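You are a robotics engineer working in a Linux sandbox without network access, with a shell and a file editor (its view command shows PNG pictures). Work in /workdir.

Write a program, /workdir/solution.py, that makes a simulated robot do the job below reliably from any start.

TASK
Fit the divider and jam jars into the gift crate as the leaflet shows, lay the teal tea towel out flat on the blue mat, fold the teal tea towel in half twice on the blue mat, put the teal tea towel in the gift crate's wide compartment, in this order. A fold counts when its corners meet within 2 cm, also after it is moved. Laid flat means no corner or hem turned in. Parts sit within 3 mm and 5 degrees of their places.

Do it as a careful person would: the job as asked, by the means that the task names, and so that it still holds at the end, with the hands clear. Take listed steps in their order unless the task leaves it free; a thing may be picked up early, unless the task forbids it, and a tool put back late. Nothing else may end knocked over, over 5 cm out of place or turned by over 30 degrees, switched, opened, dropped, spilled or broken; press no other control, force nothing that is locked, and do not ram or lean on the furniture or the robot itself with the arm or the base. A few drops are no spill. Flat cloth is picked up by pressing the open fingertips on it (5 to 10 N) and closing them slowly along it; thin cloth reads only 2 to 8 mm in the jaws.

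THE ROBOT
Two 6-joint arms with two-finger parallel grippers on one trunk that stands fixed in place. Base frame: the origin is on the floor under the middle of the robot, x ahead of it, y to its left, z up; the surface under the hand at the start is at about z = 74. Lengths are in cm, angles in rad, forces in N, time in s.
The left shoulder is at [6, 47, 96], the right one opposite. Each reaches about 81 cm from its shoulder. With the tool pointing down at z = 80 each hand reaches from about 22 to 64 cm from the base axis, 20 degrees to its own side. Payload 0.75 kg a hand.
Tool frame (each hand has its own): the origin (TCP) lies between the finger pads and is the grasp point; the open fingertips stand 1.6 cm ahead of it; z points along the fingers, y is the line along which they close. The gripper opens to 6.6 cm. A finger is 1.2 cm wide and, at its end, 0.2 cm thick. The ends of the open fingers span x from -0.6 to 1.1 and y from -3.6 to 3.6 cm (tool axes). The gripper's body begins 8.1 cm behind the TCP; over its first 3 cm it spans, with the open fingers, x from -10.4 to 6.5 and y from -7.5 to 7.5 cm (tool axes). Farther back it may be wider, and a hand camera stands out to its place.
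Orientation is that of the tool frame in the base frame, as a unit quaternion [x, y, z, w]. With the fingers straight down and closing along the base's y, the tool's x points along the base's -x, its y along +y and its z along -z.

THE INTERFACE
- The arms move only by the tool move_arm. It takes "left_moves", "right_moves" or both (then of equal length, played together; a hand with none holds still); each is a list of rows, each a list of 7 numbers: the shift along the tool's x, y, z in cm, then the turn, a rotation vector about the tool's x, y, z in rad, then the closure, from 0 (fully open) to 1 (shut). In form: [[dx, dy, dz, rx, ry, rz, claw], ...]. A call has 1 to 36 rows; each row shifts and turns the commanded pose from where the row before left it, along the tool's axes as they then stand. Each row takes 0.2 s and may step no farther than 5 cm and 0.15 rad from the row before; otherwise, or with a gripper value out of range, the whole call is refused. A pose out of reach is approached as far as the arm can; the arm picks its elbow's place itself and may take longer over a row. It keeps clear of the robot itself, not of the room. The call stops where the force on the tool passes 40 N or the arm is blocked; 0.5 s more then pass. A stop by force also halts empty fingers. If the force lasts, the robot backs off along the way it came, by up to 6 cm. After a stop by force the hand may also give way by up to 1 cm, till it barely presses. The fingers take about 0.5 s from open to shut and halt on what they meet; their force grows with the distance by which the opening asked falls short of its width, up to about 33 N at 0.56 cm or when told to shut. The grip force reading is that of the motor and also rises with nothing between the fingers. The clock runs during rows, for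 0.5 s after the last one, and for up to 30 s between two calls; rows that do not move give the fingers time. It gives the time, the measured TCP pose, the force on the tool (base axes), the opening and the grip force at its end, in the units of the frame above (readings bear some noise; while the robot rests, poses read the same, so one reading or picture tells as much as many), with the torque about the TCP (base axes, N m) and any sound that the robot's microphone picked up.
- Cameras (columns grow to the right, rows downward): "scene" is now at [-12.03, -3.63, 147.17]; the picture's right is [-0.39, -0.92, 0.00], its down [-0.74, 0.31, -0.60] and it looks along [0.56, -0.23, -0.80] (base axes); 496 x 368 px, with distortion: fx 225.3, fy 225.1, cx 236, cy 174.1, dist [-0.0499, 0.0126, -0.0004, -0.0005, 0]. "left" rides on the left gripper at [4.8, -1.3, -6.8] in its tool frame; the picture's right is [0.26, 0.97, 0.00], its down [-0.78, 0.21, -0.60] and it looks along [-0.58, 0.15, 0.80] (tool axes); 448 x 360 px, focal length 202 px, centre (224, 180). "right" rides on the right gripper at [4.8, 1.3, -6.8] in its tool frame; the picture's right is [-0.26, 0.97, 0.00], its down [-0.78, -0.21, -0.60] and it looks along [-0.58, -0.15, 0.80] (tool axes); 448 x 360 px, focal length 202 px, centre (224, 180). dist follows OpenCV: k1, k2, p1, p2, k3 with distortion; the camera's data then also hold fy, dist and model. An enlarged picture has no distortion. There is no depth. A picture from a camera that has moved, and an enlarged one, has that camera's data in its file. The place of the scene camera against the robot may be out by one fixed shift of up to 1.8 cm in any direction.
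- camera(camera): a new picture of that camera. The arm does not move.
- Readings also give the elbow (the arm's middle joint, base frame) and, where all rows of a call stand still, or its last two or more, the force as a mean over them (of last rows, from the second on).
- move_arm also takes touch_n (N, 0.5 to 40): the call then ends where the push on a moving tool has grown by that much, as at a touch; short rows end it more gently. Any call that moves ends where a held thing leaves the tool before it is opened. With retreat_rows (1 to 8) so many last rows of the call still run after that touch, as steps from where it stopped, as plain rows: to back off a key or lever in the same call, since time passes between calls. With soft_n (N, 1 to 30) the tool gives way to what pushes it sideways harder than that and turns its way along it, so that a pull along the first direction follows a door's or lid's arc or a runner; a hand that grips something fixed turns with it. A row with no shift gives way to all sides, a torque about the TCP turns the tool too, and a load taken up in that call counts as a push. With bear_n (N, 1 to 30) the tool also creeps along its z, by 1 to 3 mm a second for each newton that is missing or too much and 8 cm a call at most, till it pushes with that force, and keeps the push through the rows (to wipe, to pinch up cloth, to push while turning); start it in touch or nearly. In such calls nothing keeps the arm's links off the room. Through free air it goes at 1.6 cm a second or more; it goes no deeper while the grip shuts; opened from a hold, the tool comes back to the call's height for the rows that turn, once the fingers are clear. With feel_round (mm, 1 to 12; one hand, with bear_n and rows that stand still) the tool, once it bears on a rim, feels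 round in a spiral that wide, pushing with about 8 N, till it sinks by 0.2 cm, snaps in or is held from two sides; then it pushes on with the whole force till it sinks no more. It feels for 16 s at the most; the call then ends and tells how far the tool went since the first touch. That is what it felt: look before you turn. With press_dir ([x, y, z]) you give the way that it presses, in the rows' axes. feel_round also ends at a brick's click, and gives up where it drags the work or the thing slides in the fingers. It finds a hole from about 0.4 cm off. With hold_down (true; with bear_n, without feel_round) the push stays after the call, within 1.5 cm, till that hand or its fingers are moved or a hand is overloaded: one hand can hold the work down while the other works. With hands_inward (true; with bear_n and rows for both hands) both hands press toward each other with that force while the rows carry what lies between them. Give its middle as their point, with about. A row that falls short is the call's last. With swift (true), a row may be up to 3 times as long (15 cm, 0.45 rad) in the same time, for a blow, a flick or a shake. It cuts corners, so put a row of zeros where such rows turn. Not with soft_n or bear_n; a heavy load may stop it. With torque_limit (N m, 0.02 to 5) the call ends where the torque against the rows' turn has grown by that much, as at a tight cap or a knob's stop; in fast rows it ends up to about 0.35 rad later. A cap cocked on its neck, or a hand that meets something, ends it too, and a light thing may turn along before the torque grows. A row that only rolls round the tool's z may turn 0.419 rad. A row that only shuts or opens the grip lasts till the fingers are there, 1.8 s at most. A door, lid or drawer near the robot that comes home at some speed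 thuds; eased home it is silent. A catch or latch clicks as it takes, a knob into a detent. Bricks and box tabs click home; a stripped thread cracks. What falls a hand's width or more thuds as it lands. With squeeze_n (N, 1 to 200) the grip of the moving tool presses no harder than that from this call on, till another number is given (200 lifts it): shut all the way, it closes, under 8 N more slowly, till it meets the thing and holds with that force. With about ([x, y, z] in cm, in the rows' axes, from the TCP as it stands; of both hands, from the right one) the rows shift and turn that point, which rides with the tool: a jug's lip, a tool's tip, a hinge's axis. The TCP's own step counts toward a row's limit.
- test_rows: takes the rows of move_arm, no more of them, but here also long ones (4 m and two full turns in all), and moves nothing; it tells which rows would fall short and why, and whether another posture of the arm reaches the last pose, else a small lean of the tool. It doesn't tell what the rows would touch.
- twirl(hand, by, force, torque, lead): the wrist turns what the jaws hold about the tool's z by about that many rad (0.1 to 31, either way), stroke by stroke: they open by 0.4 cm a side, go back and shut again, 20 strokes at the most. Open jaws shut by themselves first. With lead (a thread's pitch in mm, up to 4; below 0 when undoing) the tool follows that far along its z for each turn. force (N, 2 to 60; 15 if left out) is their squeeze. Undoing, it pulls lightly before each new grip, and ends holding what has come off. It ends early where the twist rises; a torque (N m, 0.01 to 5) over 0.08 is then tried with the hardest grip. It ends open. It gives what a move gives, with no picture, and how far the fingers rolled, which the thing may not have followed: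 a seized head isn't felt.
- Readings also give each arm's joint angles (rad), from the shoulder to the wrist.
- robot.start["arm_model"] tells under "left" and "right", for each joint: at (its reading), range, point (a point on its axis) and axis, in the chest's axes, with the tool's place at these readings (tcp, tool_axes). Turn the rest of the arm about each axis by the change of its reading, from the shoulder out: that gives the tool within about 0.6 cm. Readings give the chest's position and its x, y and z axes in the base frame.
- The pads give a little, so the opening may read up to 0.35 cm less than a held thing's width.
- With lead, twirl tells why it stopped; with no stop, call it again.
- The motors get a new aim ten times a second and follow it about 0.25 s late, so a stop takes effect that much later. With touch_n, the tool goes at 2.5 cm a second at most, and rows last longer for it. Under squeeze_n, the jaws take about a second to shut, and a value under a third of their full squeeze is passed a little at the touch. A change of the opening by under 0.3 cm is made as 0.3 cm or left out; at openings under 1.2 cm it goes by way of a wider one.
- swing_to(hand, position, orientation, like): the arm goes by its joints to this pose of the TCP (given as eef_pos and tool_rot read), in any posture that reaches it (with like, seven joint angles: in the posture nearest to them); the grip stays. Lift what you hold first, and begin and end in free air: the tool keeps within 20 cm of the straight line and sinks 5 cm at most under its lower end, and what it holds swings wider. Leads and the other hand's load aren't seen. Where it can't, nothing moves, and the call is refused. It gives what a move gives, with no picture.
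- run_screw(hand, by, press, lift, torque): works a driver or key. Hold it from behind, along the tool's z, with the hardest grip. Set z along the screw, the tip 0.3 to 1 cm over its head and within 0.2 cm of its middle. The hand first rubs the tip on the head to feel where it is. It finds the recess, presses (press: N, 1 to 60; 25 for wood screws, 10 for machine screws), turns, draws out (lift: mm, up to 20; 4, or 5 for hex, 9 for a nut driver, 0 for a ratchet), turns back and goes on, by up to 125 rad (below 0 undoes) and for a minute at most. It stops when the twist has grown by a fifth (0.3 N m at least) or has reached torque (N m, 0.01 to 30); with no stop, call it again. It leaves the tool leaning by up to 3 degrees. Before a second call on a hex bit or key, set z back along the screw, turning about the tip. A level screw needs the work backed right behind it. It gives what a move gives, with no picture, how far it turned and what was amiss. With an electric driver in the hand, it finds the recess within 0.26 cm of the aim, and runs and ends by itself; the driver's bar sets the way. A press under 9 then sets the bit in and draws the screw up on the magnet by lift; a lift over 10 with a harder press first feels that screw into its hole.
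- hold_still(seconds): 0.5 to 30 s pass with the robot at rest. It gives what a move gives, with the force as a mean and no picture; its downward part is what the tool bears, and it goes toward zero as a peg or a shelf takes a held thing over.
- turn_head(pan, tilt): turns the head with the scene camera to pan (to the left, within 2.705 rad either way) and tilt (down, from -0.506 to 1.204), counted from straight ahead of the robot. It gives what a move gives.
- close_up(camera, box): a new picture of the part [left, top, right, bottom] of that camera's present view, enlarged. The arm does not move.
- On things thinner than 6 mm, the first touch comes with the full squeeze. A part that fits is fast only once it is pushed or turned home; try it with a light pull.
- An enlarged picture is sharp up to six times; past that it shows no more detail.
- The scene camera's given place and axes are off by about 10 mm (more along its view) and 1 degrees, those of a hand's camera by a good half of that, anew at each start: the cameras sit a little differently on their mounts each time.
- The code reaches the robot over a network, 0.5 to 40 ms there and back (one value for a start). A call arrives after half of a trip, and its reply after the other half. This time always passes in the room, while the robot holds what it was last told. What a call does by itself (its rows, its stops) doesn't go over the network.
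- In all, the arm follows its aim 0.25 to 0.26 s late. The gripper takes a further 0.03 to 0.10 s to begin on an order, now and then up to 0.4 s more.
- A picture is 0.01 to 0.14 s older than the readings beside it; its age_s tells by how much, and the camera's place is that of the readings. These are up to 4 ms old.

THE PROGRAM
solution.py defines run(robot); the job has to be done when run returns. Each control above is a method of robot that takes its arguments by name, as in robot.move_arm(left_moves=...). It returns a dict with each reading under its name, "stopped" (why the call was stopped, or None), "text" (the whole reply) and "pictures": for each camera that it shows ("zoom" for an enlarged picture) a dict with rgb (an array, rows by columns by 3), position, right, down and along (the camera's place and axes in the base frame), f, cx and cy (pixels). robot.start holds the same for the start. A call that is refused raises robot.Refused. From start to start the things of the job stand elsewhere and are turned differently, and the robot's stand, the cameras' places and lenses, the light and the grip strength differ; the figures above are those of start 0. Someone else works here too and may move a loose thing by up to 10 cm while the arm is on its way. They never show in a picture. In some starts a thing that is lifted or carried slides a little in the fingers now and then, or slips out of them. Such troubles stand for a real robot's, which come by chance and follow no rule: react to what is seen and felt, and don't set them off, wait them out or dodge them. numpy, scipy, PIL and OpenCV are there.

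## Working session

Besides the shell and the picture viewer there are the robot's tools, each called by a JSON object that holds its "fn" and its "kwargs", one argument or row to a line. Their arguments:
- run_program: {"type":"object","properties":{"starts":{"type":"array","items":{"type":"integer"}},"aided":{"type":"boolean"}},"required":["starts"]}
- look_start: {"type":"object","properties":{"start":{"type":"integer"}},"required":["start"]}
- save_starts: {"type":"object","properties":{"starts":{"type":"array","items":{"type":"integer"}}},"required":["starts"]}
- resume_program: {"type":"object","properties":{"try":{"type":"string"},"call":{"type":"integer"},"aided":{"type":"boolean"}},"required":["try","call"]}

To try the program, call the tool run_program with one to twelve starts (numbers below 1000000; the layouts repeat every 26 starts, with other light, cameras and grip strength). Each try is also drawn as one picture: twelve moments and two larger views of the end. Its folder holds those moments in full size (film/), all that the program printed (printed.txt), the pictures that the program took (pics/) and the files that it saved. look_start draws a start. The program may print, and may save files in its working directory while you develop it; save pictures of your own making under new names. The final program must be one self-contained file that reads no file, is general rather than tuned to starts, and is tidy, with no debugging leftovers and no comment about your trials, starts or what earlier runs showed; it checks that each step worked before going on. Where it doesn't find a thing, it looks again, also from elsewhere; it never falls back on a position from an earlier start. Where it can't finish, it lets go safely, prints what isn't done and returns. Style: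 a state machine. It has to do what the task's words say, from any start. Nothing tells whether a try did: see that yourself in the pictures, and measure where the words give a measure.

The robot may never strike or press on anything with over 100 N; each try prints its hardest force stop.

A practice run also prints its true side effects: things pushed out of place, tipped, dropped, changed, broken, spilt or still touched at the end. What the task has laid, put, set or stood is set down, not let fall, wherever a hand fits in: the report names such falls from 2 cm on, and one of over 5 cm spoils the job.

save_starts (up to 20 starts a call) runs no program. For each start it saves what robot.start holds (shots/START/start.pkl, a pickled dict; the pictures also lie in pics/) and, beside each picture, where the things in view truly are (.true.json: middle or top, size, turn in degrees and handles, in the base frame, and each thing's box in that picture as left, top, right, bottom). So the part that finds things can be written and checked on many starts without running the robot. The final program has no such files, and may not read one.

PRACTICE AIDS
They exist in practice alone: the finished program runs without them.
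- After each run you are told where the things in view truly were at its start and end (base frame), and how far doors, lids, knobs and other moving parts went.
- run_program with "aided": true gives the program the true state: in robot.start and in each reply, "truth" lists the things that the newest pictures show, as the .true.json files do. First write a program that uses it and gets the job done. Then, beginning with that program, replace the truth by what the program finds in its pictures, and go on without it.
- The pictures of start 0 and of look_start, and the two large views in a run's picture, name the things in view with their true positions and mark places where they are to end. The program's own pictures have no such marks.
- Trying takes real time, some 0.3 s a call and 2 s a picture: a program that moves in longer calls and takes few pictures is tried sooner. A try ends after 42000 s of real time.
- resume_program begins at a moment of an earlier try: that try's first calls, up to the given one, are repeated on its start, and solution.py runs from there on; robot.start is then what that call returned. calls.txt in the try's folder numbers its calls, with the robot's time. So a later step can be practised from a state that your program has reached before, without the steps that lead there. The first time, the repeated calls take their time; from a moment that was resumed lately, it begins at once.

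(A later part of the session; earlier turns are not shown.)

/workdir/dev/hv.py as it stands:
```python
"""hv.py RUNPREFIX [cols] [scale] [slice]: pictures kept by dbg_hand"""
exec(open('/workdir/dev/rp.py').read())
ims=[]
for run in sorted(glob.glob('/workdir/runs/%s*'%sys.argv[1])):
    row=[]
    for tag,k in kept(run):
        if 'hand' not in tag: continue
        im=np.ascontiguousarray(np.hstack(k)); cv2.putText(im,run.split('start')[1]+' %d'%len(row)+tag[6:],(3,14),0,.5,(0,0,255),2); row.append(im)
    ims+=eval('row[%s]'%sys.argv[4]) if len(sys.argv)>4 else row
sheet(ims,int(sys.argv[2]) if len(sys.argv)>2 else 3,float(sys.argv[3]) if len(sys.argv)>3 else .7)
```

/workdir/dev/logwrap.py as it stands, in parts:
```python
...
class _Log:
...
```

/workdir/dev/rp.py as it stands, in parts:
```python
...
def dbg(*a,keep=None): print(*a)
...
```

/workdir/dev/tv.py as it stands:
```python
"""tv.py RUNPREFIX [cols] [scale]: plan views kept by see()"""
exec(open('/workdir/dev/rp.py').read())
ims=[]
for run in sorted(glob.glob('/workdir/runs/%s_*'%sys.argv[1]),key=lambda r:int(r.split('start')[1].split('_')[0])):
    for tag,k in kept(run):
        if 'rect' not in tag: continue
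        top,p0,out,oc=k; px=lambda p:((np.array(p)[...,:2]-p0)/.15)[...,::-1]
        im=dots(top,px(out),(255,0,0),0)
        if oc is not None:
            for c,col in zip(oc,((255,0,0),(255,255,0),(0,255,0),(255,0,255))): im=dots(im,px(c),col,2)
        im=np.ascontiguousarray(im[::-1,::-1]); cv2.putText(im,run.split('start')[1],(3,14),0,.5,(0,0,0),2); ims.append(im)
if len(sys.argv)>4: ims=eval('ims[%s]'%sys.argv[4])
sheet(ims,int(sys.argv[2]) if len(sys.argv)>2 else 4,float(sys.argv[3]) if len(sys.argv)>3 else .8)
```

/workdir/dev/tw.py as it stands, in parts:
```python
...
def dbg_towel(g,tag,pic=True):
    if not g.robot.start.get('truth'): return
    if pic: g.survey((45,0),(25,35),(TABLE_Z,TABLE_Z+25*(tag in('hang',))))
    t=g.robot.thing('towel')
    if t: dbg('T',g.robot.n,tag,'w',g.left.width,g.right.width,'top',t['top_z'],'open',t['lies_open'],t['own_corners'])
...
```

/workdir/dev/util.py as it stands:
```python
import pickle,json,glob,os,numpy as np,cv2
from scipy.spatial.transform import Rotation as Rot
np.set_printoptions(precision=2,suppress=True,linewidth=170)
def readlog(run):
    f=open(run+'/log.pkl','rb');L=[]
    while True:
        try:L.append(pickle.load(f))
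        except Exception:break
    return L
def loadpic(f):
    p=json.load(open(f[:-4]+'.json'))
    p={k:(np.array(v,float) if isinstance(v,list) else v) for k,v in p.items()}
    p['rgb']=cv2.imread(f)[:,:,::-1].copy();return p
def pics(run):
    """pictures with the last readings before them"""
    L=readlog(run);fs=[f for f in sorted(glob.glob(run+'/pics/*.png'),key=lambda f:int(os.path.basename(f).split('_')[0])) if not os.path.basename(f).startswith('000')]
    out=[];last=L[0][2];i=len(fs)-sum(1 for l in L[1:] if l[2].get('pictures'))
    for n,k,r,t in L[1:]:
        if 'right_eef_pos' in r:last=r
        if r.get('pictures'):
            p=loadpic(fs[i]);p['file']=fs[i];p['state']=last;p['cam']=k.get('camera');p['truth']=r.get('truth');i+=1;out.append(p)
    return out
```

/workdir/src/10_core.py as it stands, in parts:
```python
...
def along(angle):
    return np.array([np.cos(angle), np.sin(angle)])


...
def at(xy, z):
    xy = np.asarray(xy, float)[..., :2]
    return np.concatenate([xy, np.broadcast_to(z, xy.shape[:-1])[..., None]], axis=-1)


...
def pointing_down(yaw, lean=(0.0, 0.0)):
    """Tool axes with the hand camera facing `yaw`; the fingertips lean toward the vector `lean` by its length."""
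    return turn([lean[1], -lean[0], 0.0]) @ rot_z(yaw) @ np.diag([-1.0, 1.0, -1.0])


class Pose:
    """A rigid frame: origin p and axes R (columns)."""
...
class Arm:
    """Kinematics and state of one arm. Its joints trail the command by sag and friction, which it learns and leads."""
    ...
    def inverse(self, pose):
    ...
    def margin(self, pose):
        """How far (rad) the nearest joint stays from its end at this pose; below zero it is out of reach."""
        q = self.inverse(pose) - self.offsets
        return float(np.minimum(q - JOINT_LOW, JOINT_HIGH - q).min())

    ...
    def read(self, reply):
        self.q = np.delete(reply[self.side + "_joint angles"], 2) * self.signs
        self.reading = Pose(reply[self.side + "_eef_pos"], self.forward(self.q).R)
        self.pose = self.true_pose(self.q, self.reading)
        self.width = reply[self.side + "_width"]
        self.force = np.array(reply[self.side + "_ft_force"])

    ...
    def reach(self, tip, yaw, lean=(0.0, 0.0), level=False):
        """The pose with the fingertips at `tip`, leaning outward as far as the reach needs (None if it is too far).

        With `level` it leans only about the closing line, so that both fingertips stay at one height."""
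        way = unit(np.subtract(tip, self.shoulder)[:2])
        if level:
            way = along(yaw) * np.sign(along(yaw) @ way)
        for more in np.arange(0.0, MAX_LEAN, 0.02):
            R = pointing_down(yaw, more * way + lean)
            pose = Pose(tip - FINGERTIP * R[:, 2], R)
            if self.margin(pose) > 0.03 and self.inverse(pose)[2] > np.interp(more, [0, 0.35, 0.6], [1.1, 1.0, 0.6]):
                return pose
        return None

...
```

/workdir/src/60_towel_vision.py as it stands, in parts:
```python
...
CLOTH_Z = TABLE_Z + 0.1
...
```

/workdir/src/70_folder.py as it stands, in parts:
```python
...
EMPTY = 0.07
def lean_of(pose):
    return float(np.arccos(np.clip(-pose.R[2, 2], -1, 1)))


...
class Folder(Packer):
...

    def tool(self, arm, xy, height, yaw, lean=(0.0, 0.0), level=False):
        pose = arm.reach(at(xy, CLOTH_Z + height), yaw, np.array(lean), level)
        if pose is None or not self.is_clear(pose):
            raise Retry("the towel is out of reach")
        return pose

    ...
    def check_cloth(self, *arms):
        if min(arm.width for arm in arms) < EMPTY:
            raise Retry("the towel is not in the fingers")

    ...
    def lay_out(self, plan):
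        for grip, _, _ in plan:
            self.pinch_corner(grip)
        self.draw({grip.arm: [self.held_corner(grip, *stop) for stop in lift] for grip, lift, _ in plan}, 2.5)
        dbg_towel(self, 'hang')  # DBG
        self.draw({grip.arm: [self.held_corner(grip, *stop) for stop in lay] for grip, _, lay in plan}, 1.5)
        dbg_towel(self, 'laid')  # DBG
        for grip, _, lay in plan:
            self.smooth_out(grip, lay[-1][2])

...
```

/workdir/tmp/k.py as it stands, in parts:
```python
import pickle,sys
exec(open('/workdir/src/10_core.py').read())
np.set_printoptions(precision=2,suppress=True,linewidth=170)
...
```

{"fn": "run_program", "kwargs": {
  "starts": [3,4,10,18],
  "aided": true
}}

```text
start 3: the program ran to its end; ended at 128 s after 80 calls; force stops 0; side effects: none; picture: runs/094_start3/film.png
truly, at the start (base frame, cm): crate divider middle [41.2, -50.1, 77.0], turned 91.0 degrees; strawberry jam jar middle [36.6, -38.4, 78.0], turned 91.0 degrees; quince jam jar middle [32.4, -44.9, 78.0], turned 91.0 degrees; gooseberry jam jar middle [45.6, -38.2, 78.0], turned 91.0 degrees; rhubarb jam jar middle [50.0, -44.7, 78.0], turned 91.0 degrees; blackberry jam jar middle [41.2, -44.8, 78.0], turned 91.0 degrees; teal tea towel middle [44.6, 17.2, 75.5], its own corners [[54.7, 1.9, 74.1], [65.5, 15.2, 74.1], [25.1, 16.7, 74.1], [33.4, 6.8, 74.1]], 37% lying open; blue mat top [45.0, -7.0, 74.0], turned -90.0 degrees; gift crate middle [41.2, -47.6, 76.1], turned 91.0 degrees; jam gift leaflet middle [75.8, -32.7, 87.3], turned -92.0 degrees
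truly, at the end (base frame, cm): crate divider middle [41.2, -50.1, 77.0], turned 91.0 degrees; strawberry jam jar middle [36.6, -38.4, 78.0], turned 91.0 degrees; quince jam jar middle [32.4, -44.9, 78.0], turned 91.0 degrees; gooseberry jam jar middle [45.6, -38.2, 78.0], turned 91.0 degrees; rhubarb jam jar middle [50.0, -44.7, 78.0], turned 91.0 degrees; blackberry jam jar middle [41.2, -44.8, 78.0], turned 91.0 degrees; teal tea towel middle [45.7, -7.4, 74.3], its own corners [[59.0, 12.7, 74.1], [30.3, 15.3, 74.1], [29.8, -30.0, 74.1], [61.7, -26.9, 74.1]], 91% lying open; blue mat top [45.0, -7.0, 74.0], turned -90.0 degrees; gift crate's wide compartment top [41.1, -44.0, 74.6], turned 91.0 degrees; gift crate middle [41.2, -47.6, 76.1], turned 91.0 degrees

start 4: the program ran to its end; ended at 125 s after 77 calls; force stops 0; side effects: jc towel is still touched; picture: runs/094_start4/film.png
truly, at the start (base frame, cm): crate divider middle [43.0, -48.0, 77.0], turned -90.0 degrees; strawberry jam jar middle [47.5, -59.8, 78.0], turned -90.0 degrees; quince jam jar middle [51.8, -53.3, 78.0], turned -90.0 degrees; gooseberry jam jar middle [38.5, -59.8, 78.0], turned -90.0 degrees; rhubarb jam jar middle [34.2, -53.3, 78.0], turned -90.0 degrees; blackberry jam jar middle [43.0, -53.3, 78.0], turned -90.0 degrees; teal tea towel middle [46.3, 22.7, 75.5], its own corners [[56.2, 7.4, 74.1], [67.2, 20.7, 74.1], [26.8, 22.4, 74.1], [35.0, 12.3, 74.1]], 37% lying open; blue mat top [45.0, -7.0, 74.0], turned -90.0 degrees; gift crate's wide compartment top [43.0, -54.1, 74.6], turned -90.0 degrees; gift crate middle [43.0, -50.5, 76.1], turned -90.0 degrees
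truly, at the end (base frame, cm): crate divider middle [43.0, -48.0, 77.0], turned -90.0 degrees; strawberry jam jar middle [47.5, -59.8, 78.0], turned -90.0 degrees; quince jam jar middle [51.8, -53.3, 78.0], turned -90.0 degrees; gooseberry jam jar middle [38.5, -59.8, 78.0], turned -90.0 degrees; rhubarb jam jar middle [34.2, -53.3, 78.0], turned -90.0 degrees; blackberry jam jar middle [43.0, -53.3, 78.0], turned -90.0 degrees; teal tea towel middle [29.5, -20.5, 84.4], its own corners [[46.6, -17.5, 74.1], [27.3, -0.3, 74.1], [27.9, -37.9, 81.9], [27.3, -28.3, 106.2]], 34% lying open; blue mat top [45.0, -7.0, 74.0], turned -90.0 degrees; gift crate's wide compartment top [43.0, -54.1, 74.6], turned -90.0 degrees; gift crate middle [43.0, -50.5, 76.1], turned -90.0 degrees
RETRY the towel is not in the fingers

start 10: the program ran to its end; ended at 110 s after 70 calls; force stops 0; side effects: none; picture: runs/094_start10/film.png
truly, at the start (base frame, cm): crate divider middle [47.2, -48.4, 77.0], turned 140.0 degrees; strawberry jam jar middle [35.3, -44.3, 78.0], turned 140.0 degrees; quince jam jar middle [37.5, -51.7, 78.0], turned 140.0 degrees; gooseberry jam jar middle [41.1, -37.4, 78.0], turned 140.0 degrees; rhubarb jam jar middle [48.8, -38.3, 78.0], turned 140.0 degrees; blackberry jam jar middle [43.2, -45.0, 78.0], turned 140.0 degrees; teal tea towel middle [44.0, 22.9, 75.5], its own corners [[47.5, 5.0, 74.1], [62.6, 13.2, 74.1], [25.8, 29.9, 74.1], [29.7, 17.5, 74.1]], 37% lying open; blue mat top [45.0, -7.0, 74.0], turned -90.0 degrees; gift crate's wide compartment top [42.6, -44.5, 74.6], turned 140.0 degrees; gift crate middle [45.3, -46.8, 76.1], turned 140.0 degrees
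truly, at the end (base frame, cm): crate divider middle [47.2, -48.4, 77.0], turned 140.0 degrees; strawberry jam jar middle [35.3, -44.3, 78.0], turned 140.0 degrees; quince jam jar middle [37.5, -51.7, 78.0], turned 140.0 degrees; gooseberry jam jar middle [41.1, -37.4, 78.0], turned 140.0 degrees; rhubarb jam jar middle [48.8, -38.3, 78.0], turned 140.0 degrees; blackberry jam jar middle [43.2, -45.0, 78.0], turned 140.0 degrees; teal tea towel middle [43.1, 16.4, 74.9], its own corners [[48.5, 3.9, 74.1], [62.2, 13.9, 74.1], [23.6, 28.5, 74.1], [30.9, -2.3, 74.1]], 56% lying open; blue mat top [45.0, -7.0, 74.0], turned -90.0 degrees; gift crate's wide compartment top [42.6, -44.5, 74.6], turned 140.0 degrees; gift crate middle [45.3, -46.8, 76.1], turned 140.0 degrees
RETRY the towel is not in the fingers

start 18: the program ran to its end; ended at 151 s after 96 calls; force stops 0; side effects: none; picture: runs/094_start18/film.png
truly, at the start (base frame, cm): crate divider middle [49.2, -42.7, 77.0], turned -95.0 degrees; strawberry jam jar middle [52.7, -54.8, 78.0], turned -95.0 degrees; quince jam jar middle [57.5, -48.7, 78.0], turned -95.0 degrees; gooseberry jam jar middle [43.7, -54.1, 78.0], turned -95.0 degrees; rhubarb jam jar middle [40.0, -47.3, 78.0], turned -95.0 degrees; blackberry jam jar middle [48.8, -48.0, 78.0], turned -95.0 degrees; teal tea towel middle [46.9, 21.2, 75.5], its own corners [[58.9, 7.4, 74.1], [67.8, 22.0, 74.1], [27.6, 18.2, 74.1], [37.3, 9.4, 74.1]], 37% lying open; blue mat top [45.0, -7.0, 74.0], turned -90.0 degrees; gift crate's wide compartment top [48.7, -48.8, 74.6], turned -95.0 degrees; gift crate middle [49.0, -45.2, 76.1], turned -95.0 degrees
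truly, at the end (base frame, cm): crate divider middle [49.2, -42.7, 77.0], turned -95.0 degrees; strawberry jam jar middle [52.7, -54.8, 78.0], turned -95.0 degrees; quince jam jar middle [57.5, -48.7, 78.0], turned -95.0 degrees; gooseberry jam jar middle [43.7, -54.1, 78.0], turned -95.0 degrees; rhubarb jam jar middle [40.0, -47.3, 78.0], turned -95.0 degrees; blackberry jam jar middle [48.8, -48.0, 78.0], turned -95.0 degrees; teal tea towel middle [45.3, -5.2, 74.1], its own corners [[61.2, 16.7, 74.1], [29.5, 17.8, 74.1], [28.8, -27.4, 74.1], [62.0, -27.2, 74.3]], 99% lying open; blue mat top [45.0, -7.0, 74.0], turned -90.0 degrees; gift crate's wide compartment top [48.7, -48.8, 74.6], turned -95.0 degrees; gift crate middle [49.0, -45.2, 76.1], turned -95.0 degrees
```

```bash
cd /workdir; tail -n 42 runs/094_*/dbg.txt | cut -c1-170 | grep -v "^cal\|^crate\|hand"; python3 dev/tv.py 094 4
```

```text
==> runs/094_start10/dbg.txt <==
T 48 look w 6.6 6.6 top 79.3 open 0.37 [[47.5, 5.0, 74.1], [62.6, 13.2, 74.1], [25.8, 29.9, 74.1], [29.7, 17.5, 74.1]]
  rect [44.53 22.06] 2.77 [38.87 17.1 ] flaw 6.61 31.43
  pairs [('1.60', '3/0.4', '0/0.4'), ('1.28', '0/0.4', '1/3.2'), ('1.19', '2/1.1', '0/0.4')]
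place [46.   -1.99] None
pinch left 0.21 [ 0.16 -0.78  0.16] lean 0.01
T 64 look w 4.47 6.6 top 78.8 open 0.56 [[48.5, 3.9, 74.1], [62.3, 13.8, 74.1], [22.6, 28.6, 74.1], [31.2, -2.6, 74.1]]
  rect [42.   17.79] 0.35 [39.57 26.3 ] flaw 12.45 24.39
  pairs [('1.70', '2/0.3', '3/0.5'), ('1.63', '3/0.5', '0/0.3'), ('1.50', '1/3.3', '2/0.3')]
place [46.   -1.99] None
pinch left 0.0 [-0.45  0.11  0.15] lean 0.01
RETRY the towel is not in the fingers

==> runs/094_start18/dbg.txt <==
T 48 look w 6.61 6.61 top 79.3 open 0.37 [[58.9, 7.4, 74.1], [67.8, 22.0, 74.1], [27.6, 18.2, 74.1], [37.3, 9.4, 74.1]]
  rect [49.1  20.21] -3.13 [38.82 16.47] flaw 7.36 29.65
  pairs [('1.24', '3/0.2', '0/0.3'), ('1.17', '0/0.3', '1/3.5'), ('1.06', '3/0.2', '0/13.8')]
place [46.   -4.89] [np.float64(0.59), np.float64(0.58)]
pinch left 0.38 [ 0.33 -0.73  0.31] lean 0.01
T 64 look w 4.48 6.61 top 78.5 open 0.57 [[62.3, 6.2, 74.1], [67.3, 22.4, 74.1], [26.6, 19.1, 74.1], [30.0, -1.8, 74.1]]
  rect [47.25 15.78] 0.32 [43.21 22.4 ] flaw 6.18 16.49
  pairs [('1.77', '3/0.4', '0/0.2'), ('1.67', '1/3.5', '2/1.1'), ('1.62', '2/1.1', '3/0.4')]
place [46.   -4.89] [np.float64(0.31), np.float64(0.77)]
pinch right 0.27 [ 0.4  -0.23  0.3 ] lean 0.08
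pinch left 0.27 [ 0.25 -1.45  0.3 ] lean 0.48
T 78 hang w 0.27 0.27 top 109.4 open 0.13 [[27.6, 15.5, 106.0], [23.7, 16.9, 79.6], [26.6, -27.4, 78.8], [27.4, -27.4, 106.0]]
T 81 laid w 0.23 0.27 top 76.6 open 0.91 [[58.4, 15.3, 74.1], [29.4, 17.9, 74.1], [28.2, -27.3, 74.1], [57.9, -26.9, 74.1]]
T 96 flat w 4.52 4.45 top 75.2 open 0.99 [[61.2, 16.7, 74.1], [29.5, 17.8, 74.1], [28.8, -27.4, 74.1], [62.0, -27.2, 74.3]]
  rect [45.55 -5.35] 1.55 [45.05 33.08] flaw 0.88 0.93
  pairs [('1.77', '1/0.5', '2/0.5'), ('1.73', '0/0.1', '1/0.5'), ('1.60', '2/0.5', '3/0.6')]

==> runs/094_start3/dbg.txt <==
T 48 look w 6.61 6.61 top 79.4 open 0.37 [[54.7, 1.9, 74.1], [65.5, 15.2, 74.1], [25.1, 16.7, 74.1], [33.4, 6.8, 74.1]]
  rect [46.29 15.93] 3.04 [38.57 16.59] flaw 8.29 30.09
  pairs [('1.48', '3/0.2', '0/0.3'), ('1.33', '2/4.9', '0/0.3'), ('1.28', '2/0.5', '0/0.3')]
place [46.   -6.94] [np.float64(0.53), np.float64(0.6)]
pinch right 0.31 [ 0.8  -0.33  0.34] lean 0.38
pinch left 0.2 [ 0.43 -1.67  0.14] lean 0.40
T 62 hang w 0.22 0.22 top 108.1 open 0.15 [[28.3, 12.3, 104.8], [27.6, 13.2, 77.9], [26.5, -31.6, 81.2], [28.8, -27.8, 104.7]]
T 65 laid w 0.22 0.22 top 77.0 open 0.88 [[58.5, 11.2, 74.1], [30.4, 15.4, 74.1], [29.6, -30.0, 74.1], [59.9, -26.4, 74.1]]
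T 80 flat w 4.52 4.52 top 76.7 open 0.91 [[59.0, 12.7, 74.1], [30.3, 15.3, 74.1], [29.8, -30.0, 74.1], [61.7, -26.9, 74.1]]
  rect [45.1  -7.42] 1.55 [44.93 31.13] flaw 2.44 4.17
  pairs [('1.82', '0/2.4', '1/0.3'), ('1.76', '1/0.3', '2/0.3'), ('1.34', '3/0.2', '0/2.4')]

==> runs/094_start4/dbg.txt <==
T 48 look w 6.59 6.59 top 79.3 open 0.37 [[56.2, 7.4, 74.1], [67.2, 20.7, 74.1], [26.8, 22.4, 74.1], [35.0, 12.3, 74.1]]
  rect [48.05 21.5 ] -3.1 [39.04 15.77] flaw 6.91 32.86
  pairs [('1.50', '3/0.5', '0/0.4'), ('1.20', '2/0.8', '0/0.4'), ('1.14', '0/0.4', '1/3.4')]
place [46.   -7.42] [np.float64(0.68), np.float64(0.55)]
pinch left 0.23 [ 0.28 -0.97  0.18] lean 0.01
T 64 look w 4.45 6.59 top 78.8 open 0.57 [[59.6, 5.9, 74.1], [66.3, 21.4, 74.1], [24.8, 22.5, 74.1], [30.3, -1.8, 74.2]]
  rect [46.22 17.16] 0.24 [42.34 24.66] flaw 7.25 14.37
  pairs [('1.75', '3/0.6', '0/0.5'), ('1.44', '0/0.5', '1/3.6'), ('1.36', '1/3.6', '2/1.0')]
place [46.   -7.42] [np.float64(0.25), np.float64(0.69)]
pinch right 0.23 [ 0.26 -0.18  0.35] lean 0.12
pinch left 3.94 [ 0.71 -2.1   0.35] lean 0.48
RETRY the towel is not in the fingers
```

View /workdir/tmp/m.png

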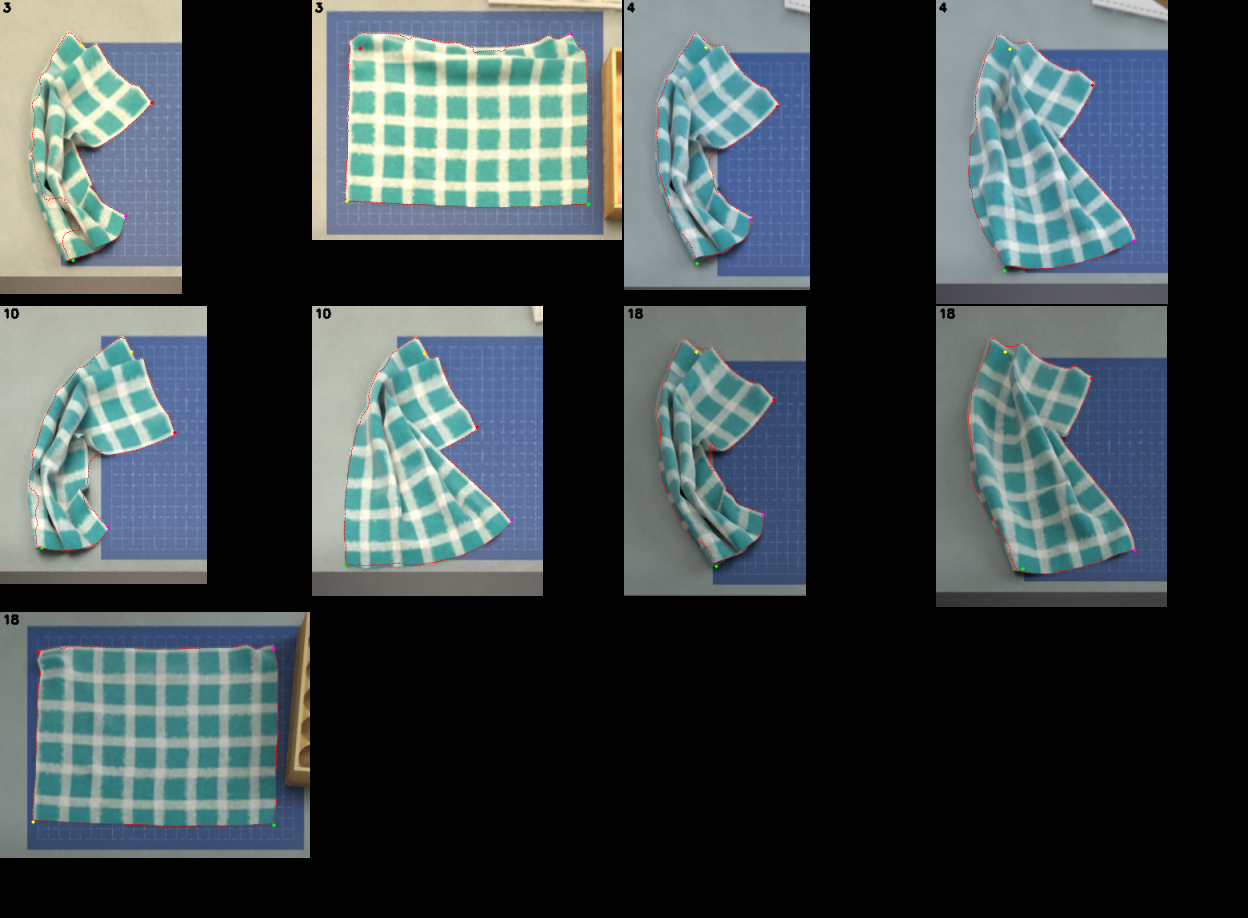

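```bash
cd /workdir; python3 dev/hv.py 094_start[34] 3 .7; python3 - <<'EOF'
exec(open('/workdir/dev/rp.py').read())
for run in('094_start4','094_start10'):
    L=readlog('/workdir/runs/'+run)
    for n,l in enumerate(L):
        if l[1].get('bear_n',0)==5: print(run,n,l[2]['text'][:520].replace('\n',' | '))
EOF
```

```text
094_start4 51 time_s: 84.8 | left_eef_pos: [33.47, 16.71, 75.74] | left_tool_rot: [-0.155, 0.988, 0.02, -0.003] | left_ft_force: [8.4, -13.6, 10.1] | left_mean force: [9.6, -12.92, 10.64] | left_torque: [0.12, 0.35, 0.1] | left_width: 0.23 | left_finger_force: 18.2 | left_joint angles: [0.843, 0.578, 0.0, 1.824, -0.021, 0.777, 1.169] | left_elbow: [20.19, 31.1, 117.9] | right_eef_pos: [30.38, -57.1, 105.89] | right_tool_rot: [0.238, 0.97, 0.038, 0.004] | right_ft_force: [-0.3, -0.5, 5.5] | right_mean force: [-0.36, -0.87, 5.68] | right_torque: [0.18, 0.22,
094_start4 67 time_s: 108.7 | left_eef_pos: [29.39, 58.18, 105.39] | left_tool_rot: [-0.202, 0.979, 0.006, -0.019] | left_ft_force: [-8.5, -4.8, -7.8] | left_mean force: [-8.3, -4.46, -8.14] | left_torque: [0.15, -0.36, 0.03] | left_width: 4.45 | left_finger_force: 0.0 | left_joint angles: [-0.431, -0.305, 0.0, 1.911, -0.019, 1.573, -0.024] | left_elbow: [2.9, 45.61, 126.4] | right_eef_pos: [30.54, 3.07, 76.22] | right_tool_rot: [-0.008, 0.999, 0.029, 0.032] | right_ft_force: [-7.5, -17.4, 8.9] | right_mean force: [-6.64, -17.75, 9.43] | right_torque: [0.2
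094_start4 73 time_s: 118.3 | left_eef_pos: [58.65, 9.26, 75.69] | left_tool_rot: [0.966, 0.081, 0.242, -0.047] | left_ft_force: [15.0, -14.3, 8.8] | left_torque: [0.07, 0.25, 0.14] | left_width: 3.94 | left_finger_force: 0.1 | left_joint angles: [0.749, 1.22, 0.0, 0.602, -0.48, 1.093, -2.053] | left_elbow: [28.1, 26.41, 100.7] | left hand out of reach, approached as far as the arm can: row 5 (row 5: joint 2 at its end (1 is at the shoulder); short by 0.0 cm and 0.0 rad) | right_eef_pos: [29.74, 2.91, 76.27] | right_tool_rot: [-0.015, 0.999, 0.019, 0
094_start10 51 time_s: 83.5 | left_eef_pos: [29.65, 22.18, 75.67] | left_tool_rot: [0.057, 0.998, 0.015, 0.007] | left_ft_force: [7.1, -12.0, 12.6] | left_mean force: [5.83, -12.44, 12.31] | left_torque: [0.28, 0.34, 0.02] | left_width: 0.21 | left_finger_force: 33.2 | left_joint angles: [0.827, 0.435, 0.0, 2.126, -0.054, 0.595, 0.759] | left_elbow: [18.2, 33.7, 120.69] | right_eef_pos: [30.26, -58.2, 105.27] | right_tool_rot: [0.224, 0.974, -0.01, 0.009] | right_ft_force: [-0.6, 0.1, 5.2] | right_mean force: [-0.64, -0.74, 5.23] | right_torque: [0.16, 0.33
094_start10 67 time_s: 108.6 | left_eef_pos: [27.14, 25.75, 75.67] | left_tool_rot: [0.863, 0.506, 0.011, 0.006] | left_ft_force: [-10.0, 8.3, 12.6] | left_mean force: [-9.58, 7.49, 11.29] | left_torque: [-0.12, -0.2, 0.0] | left_width: 0.0 | left_finger_force: 8.8 | left_joint angles: [0.799, 0.344, 0.0, 2.314, -0.04, 0.466, -1.244] | left_elbow: [16.98, 35.7, 122.19] | right_eef_pos: [30.12, -58.0, 105.14] | right_tool_rot: [0.222, 0.975, -0.009, 0.002] | right_ft_force: [-1.3, 0.5, -0.6] | right_mean force: [-1.49, 0.91, -0.55] | right_torque: [-0.11, -0
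```

View /workdir/tmp/m.png

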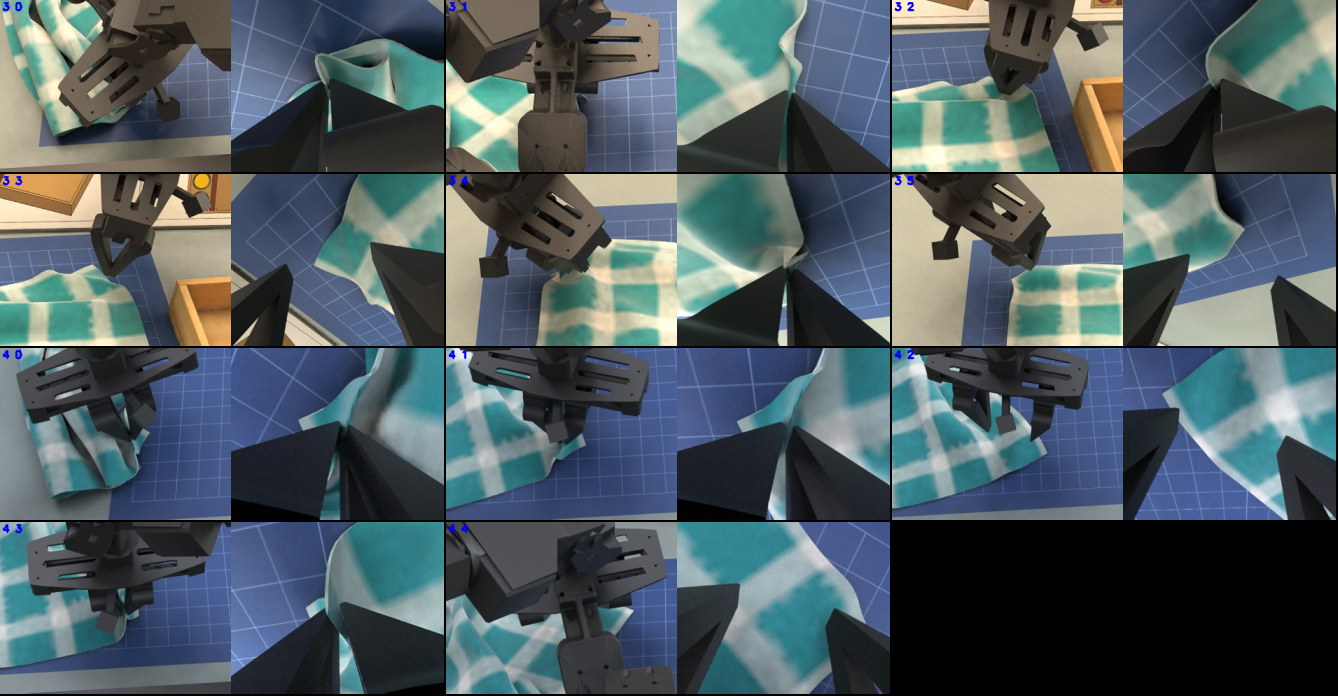

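```bash
cd /workdir && cat >> dev/tw.py <<'EOF'
def _plain(o):
    if isinstance(o,np.ndarray) or o is None or isinstance(o,(str,int,float,bool,np.generic)): return o
    if isinstance(o,(list,tuple)): return type(o)(map(_plain,o))
    if isinstance(o,dict): return {k:_plain(v) for k,v in o.items() if k!='pictures'}
    return ('@obj',type(o).__name__,{k:('@arm',v.side) if k=='arm' else _plain(v) for k,v in o.__dict__.items() if k not in('robot','arms')})
def _live(o,g=None):
    if isinstance(o,tuple) and o and isinstance(o[0],str) and o[0]=='@arm': return getattr(g,o[1])
    if isinstance(o,tuple) and o and isinstance(o[0],str) and o[0]=='@obj':
        c=globals()[o[1]]; x=c.__new__(c); x.__dict__.update({k:_live(v,g) for k,v in o[2].items()}); return x
    if isinstance(o,(list,tuple)): return type(o)(_live(v,g) for v in o)
    if isinstance(o,dict): return {k:_live(v,g) for k,v in o.items()}
    return o
def snap(g,tag,*extra):
    c,g.cloth=g.cloth,None; _pk.dump((_plain(g),_plain(extra)),open(f'snap_{tag}.pkl','wb')); g.cloth=c; dbg('SNAP',tag,'call',g.robot.n)
def restore(robot,run,tag,cls):
    s,extra=_pk.load(open(f'/workdir/runs/{run}/snap_{tag}.pkl','rb')); g=_live(s); g.__class__=cls; g.robot=_Log(robot); g.arms=(g.left,g.right)
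    g.robot.start=dict(g.robot.start,truth=g.robot.start.get('truth') or [1]); return (g,*_live(extra,g))
def variant():
    p='/workdir/tmp/variant'; n=int(open(p).read()); open(p,'w').write(str(n+1)); dbg('VARIANT',n); return n
EOF
python3 - <<'EOF'
p='/workdir/src/70_folder.py'; s=open(p).read()
s=s.replace('''        pose = arm.reach(at(xy, CLOTH_Z + height), yaw, np.array(lean), level)
''','''        pose = arm.reach(at(xy, CLOTH_Z + height), yaw, np.array(lean), level, 0.08 if height < 1 else 0.03)
''')
s=s.replace('''        if min(arm.width for arm in arms) < EMPTY:''','''        if not all(EMPTY < arm.width < 1.2 for arm in arms):''')
s=s.replace('''        dbg_towel(self, 'hang')  # DBG
''','''        dbg_towel(self, 'hang'); snap(self, 'hang', plan)  # DBG
''')
open(p,'w').write(s)
p='/workdir/src/10_core.py'; s=open(p).read()
s=s.replace("level=False):","level=False, margin=0.03):").replace("self.margin(pose) > 0.03 and","self.margin(pose) > margin and")
open(p,'w').write(s)
EOF
cat > tmp/t1.py <<'EOF'
exec(open('/workdir/dev/rp.py').read())
L=readlog('runs/092_start2'); a=Arm('left',L[0][2])
for r in (56,58,60,62,64,65,66,67,68,69):
    print(r,[(P and (round(lean_of(P),2),a.inverse(P)[1:3].round(2).tolist())) for m in(.03,.08) for P in [a.reach(at(a.shoulder[:2]+r*along(-.6),74.1),-.6,margin=m)]])
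for lean in np.arange(0,1,.1):
    R=pointing_down(-.6,lean*along(-.6)); print(round(lean,1),[a.inverse(Pose(at(a.shoulder[:2]+r*along(-.6),74.1)-1.5*R[:,2],R))[1].round(2) for r in(60,63,66,68)])
EOF
python3 tmp/t1.py | sed 's/np.float64//g'
```

```text
56 [(0.06, [0.94, 1.08]), (0.06, [0.94, 1.08])]
58 [(0.14, [0.96, 1.06]), (0.14, [0.96, 1.06])]
60 [(0.24, [0.96, 1.07]), (0.24, [0.96, 1.07])]
62 [(0.32, [0.98, 1.04]), (0.32, [0.98, 1.04])]
64 [(0.38, [1.03, 0.97]), (0.38, [1.03, 0.97])]
65 [(0.42, [1.04, 0.95]), (0.42, [1.04, 0.95])]
66 [(0.44, [1.07, 0.9]), (0.44, [1.07, 0.9])]
67 [(0.46, [1.11, 0.83]), (0.48, [1.09, 0.87])]
68 [(0.5, [1.13, 0.81]), (0.54, [1.1, 0.88])]
69 [(0.54, [1.15, 0.77]), (0.62, [1.1, 0.92])]
0.0 [(1.24), (1.38), (1.38), (1.38)]
0.1 [(1.09), (1.38), (1.38), (1.38)]
0.2 [(0.99), (1.14), (1.39), (1.39)]
0.3 [(0.92), (1.04), (1.23), (1.4)]
0.4 [(0.87), (0.97), (1.1), (1.24)]
0.5 [(0.84), (0.93), (1.03), (1.13)]
0.6 [(0.81), (0.89), (0.99), (1.06)]
0.7 [(0.8), (0.88), (0.96), (1.03)]
0.8 [(0.81), (0.87), (0.95), (1.01)]
0.9 [(0.82), (0.88), (0.95), (1.0)]
```

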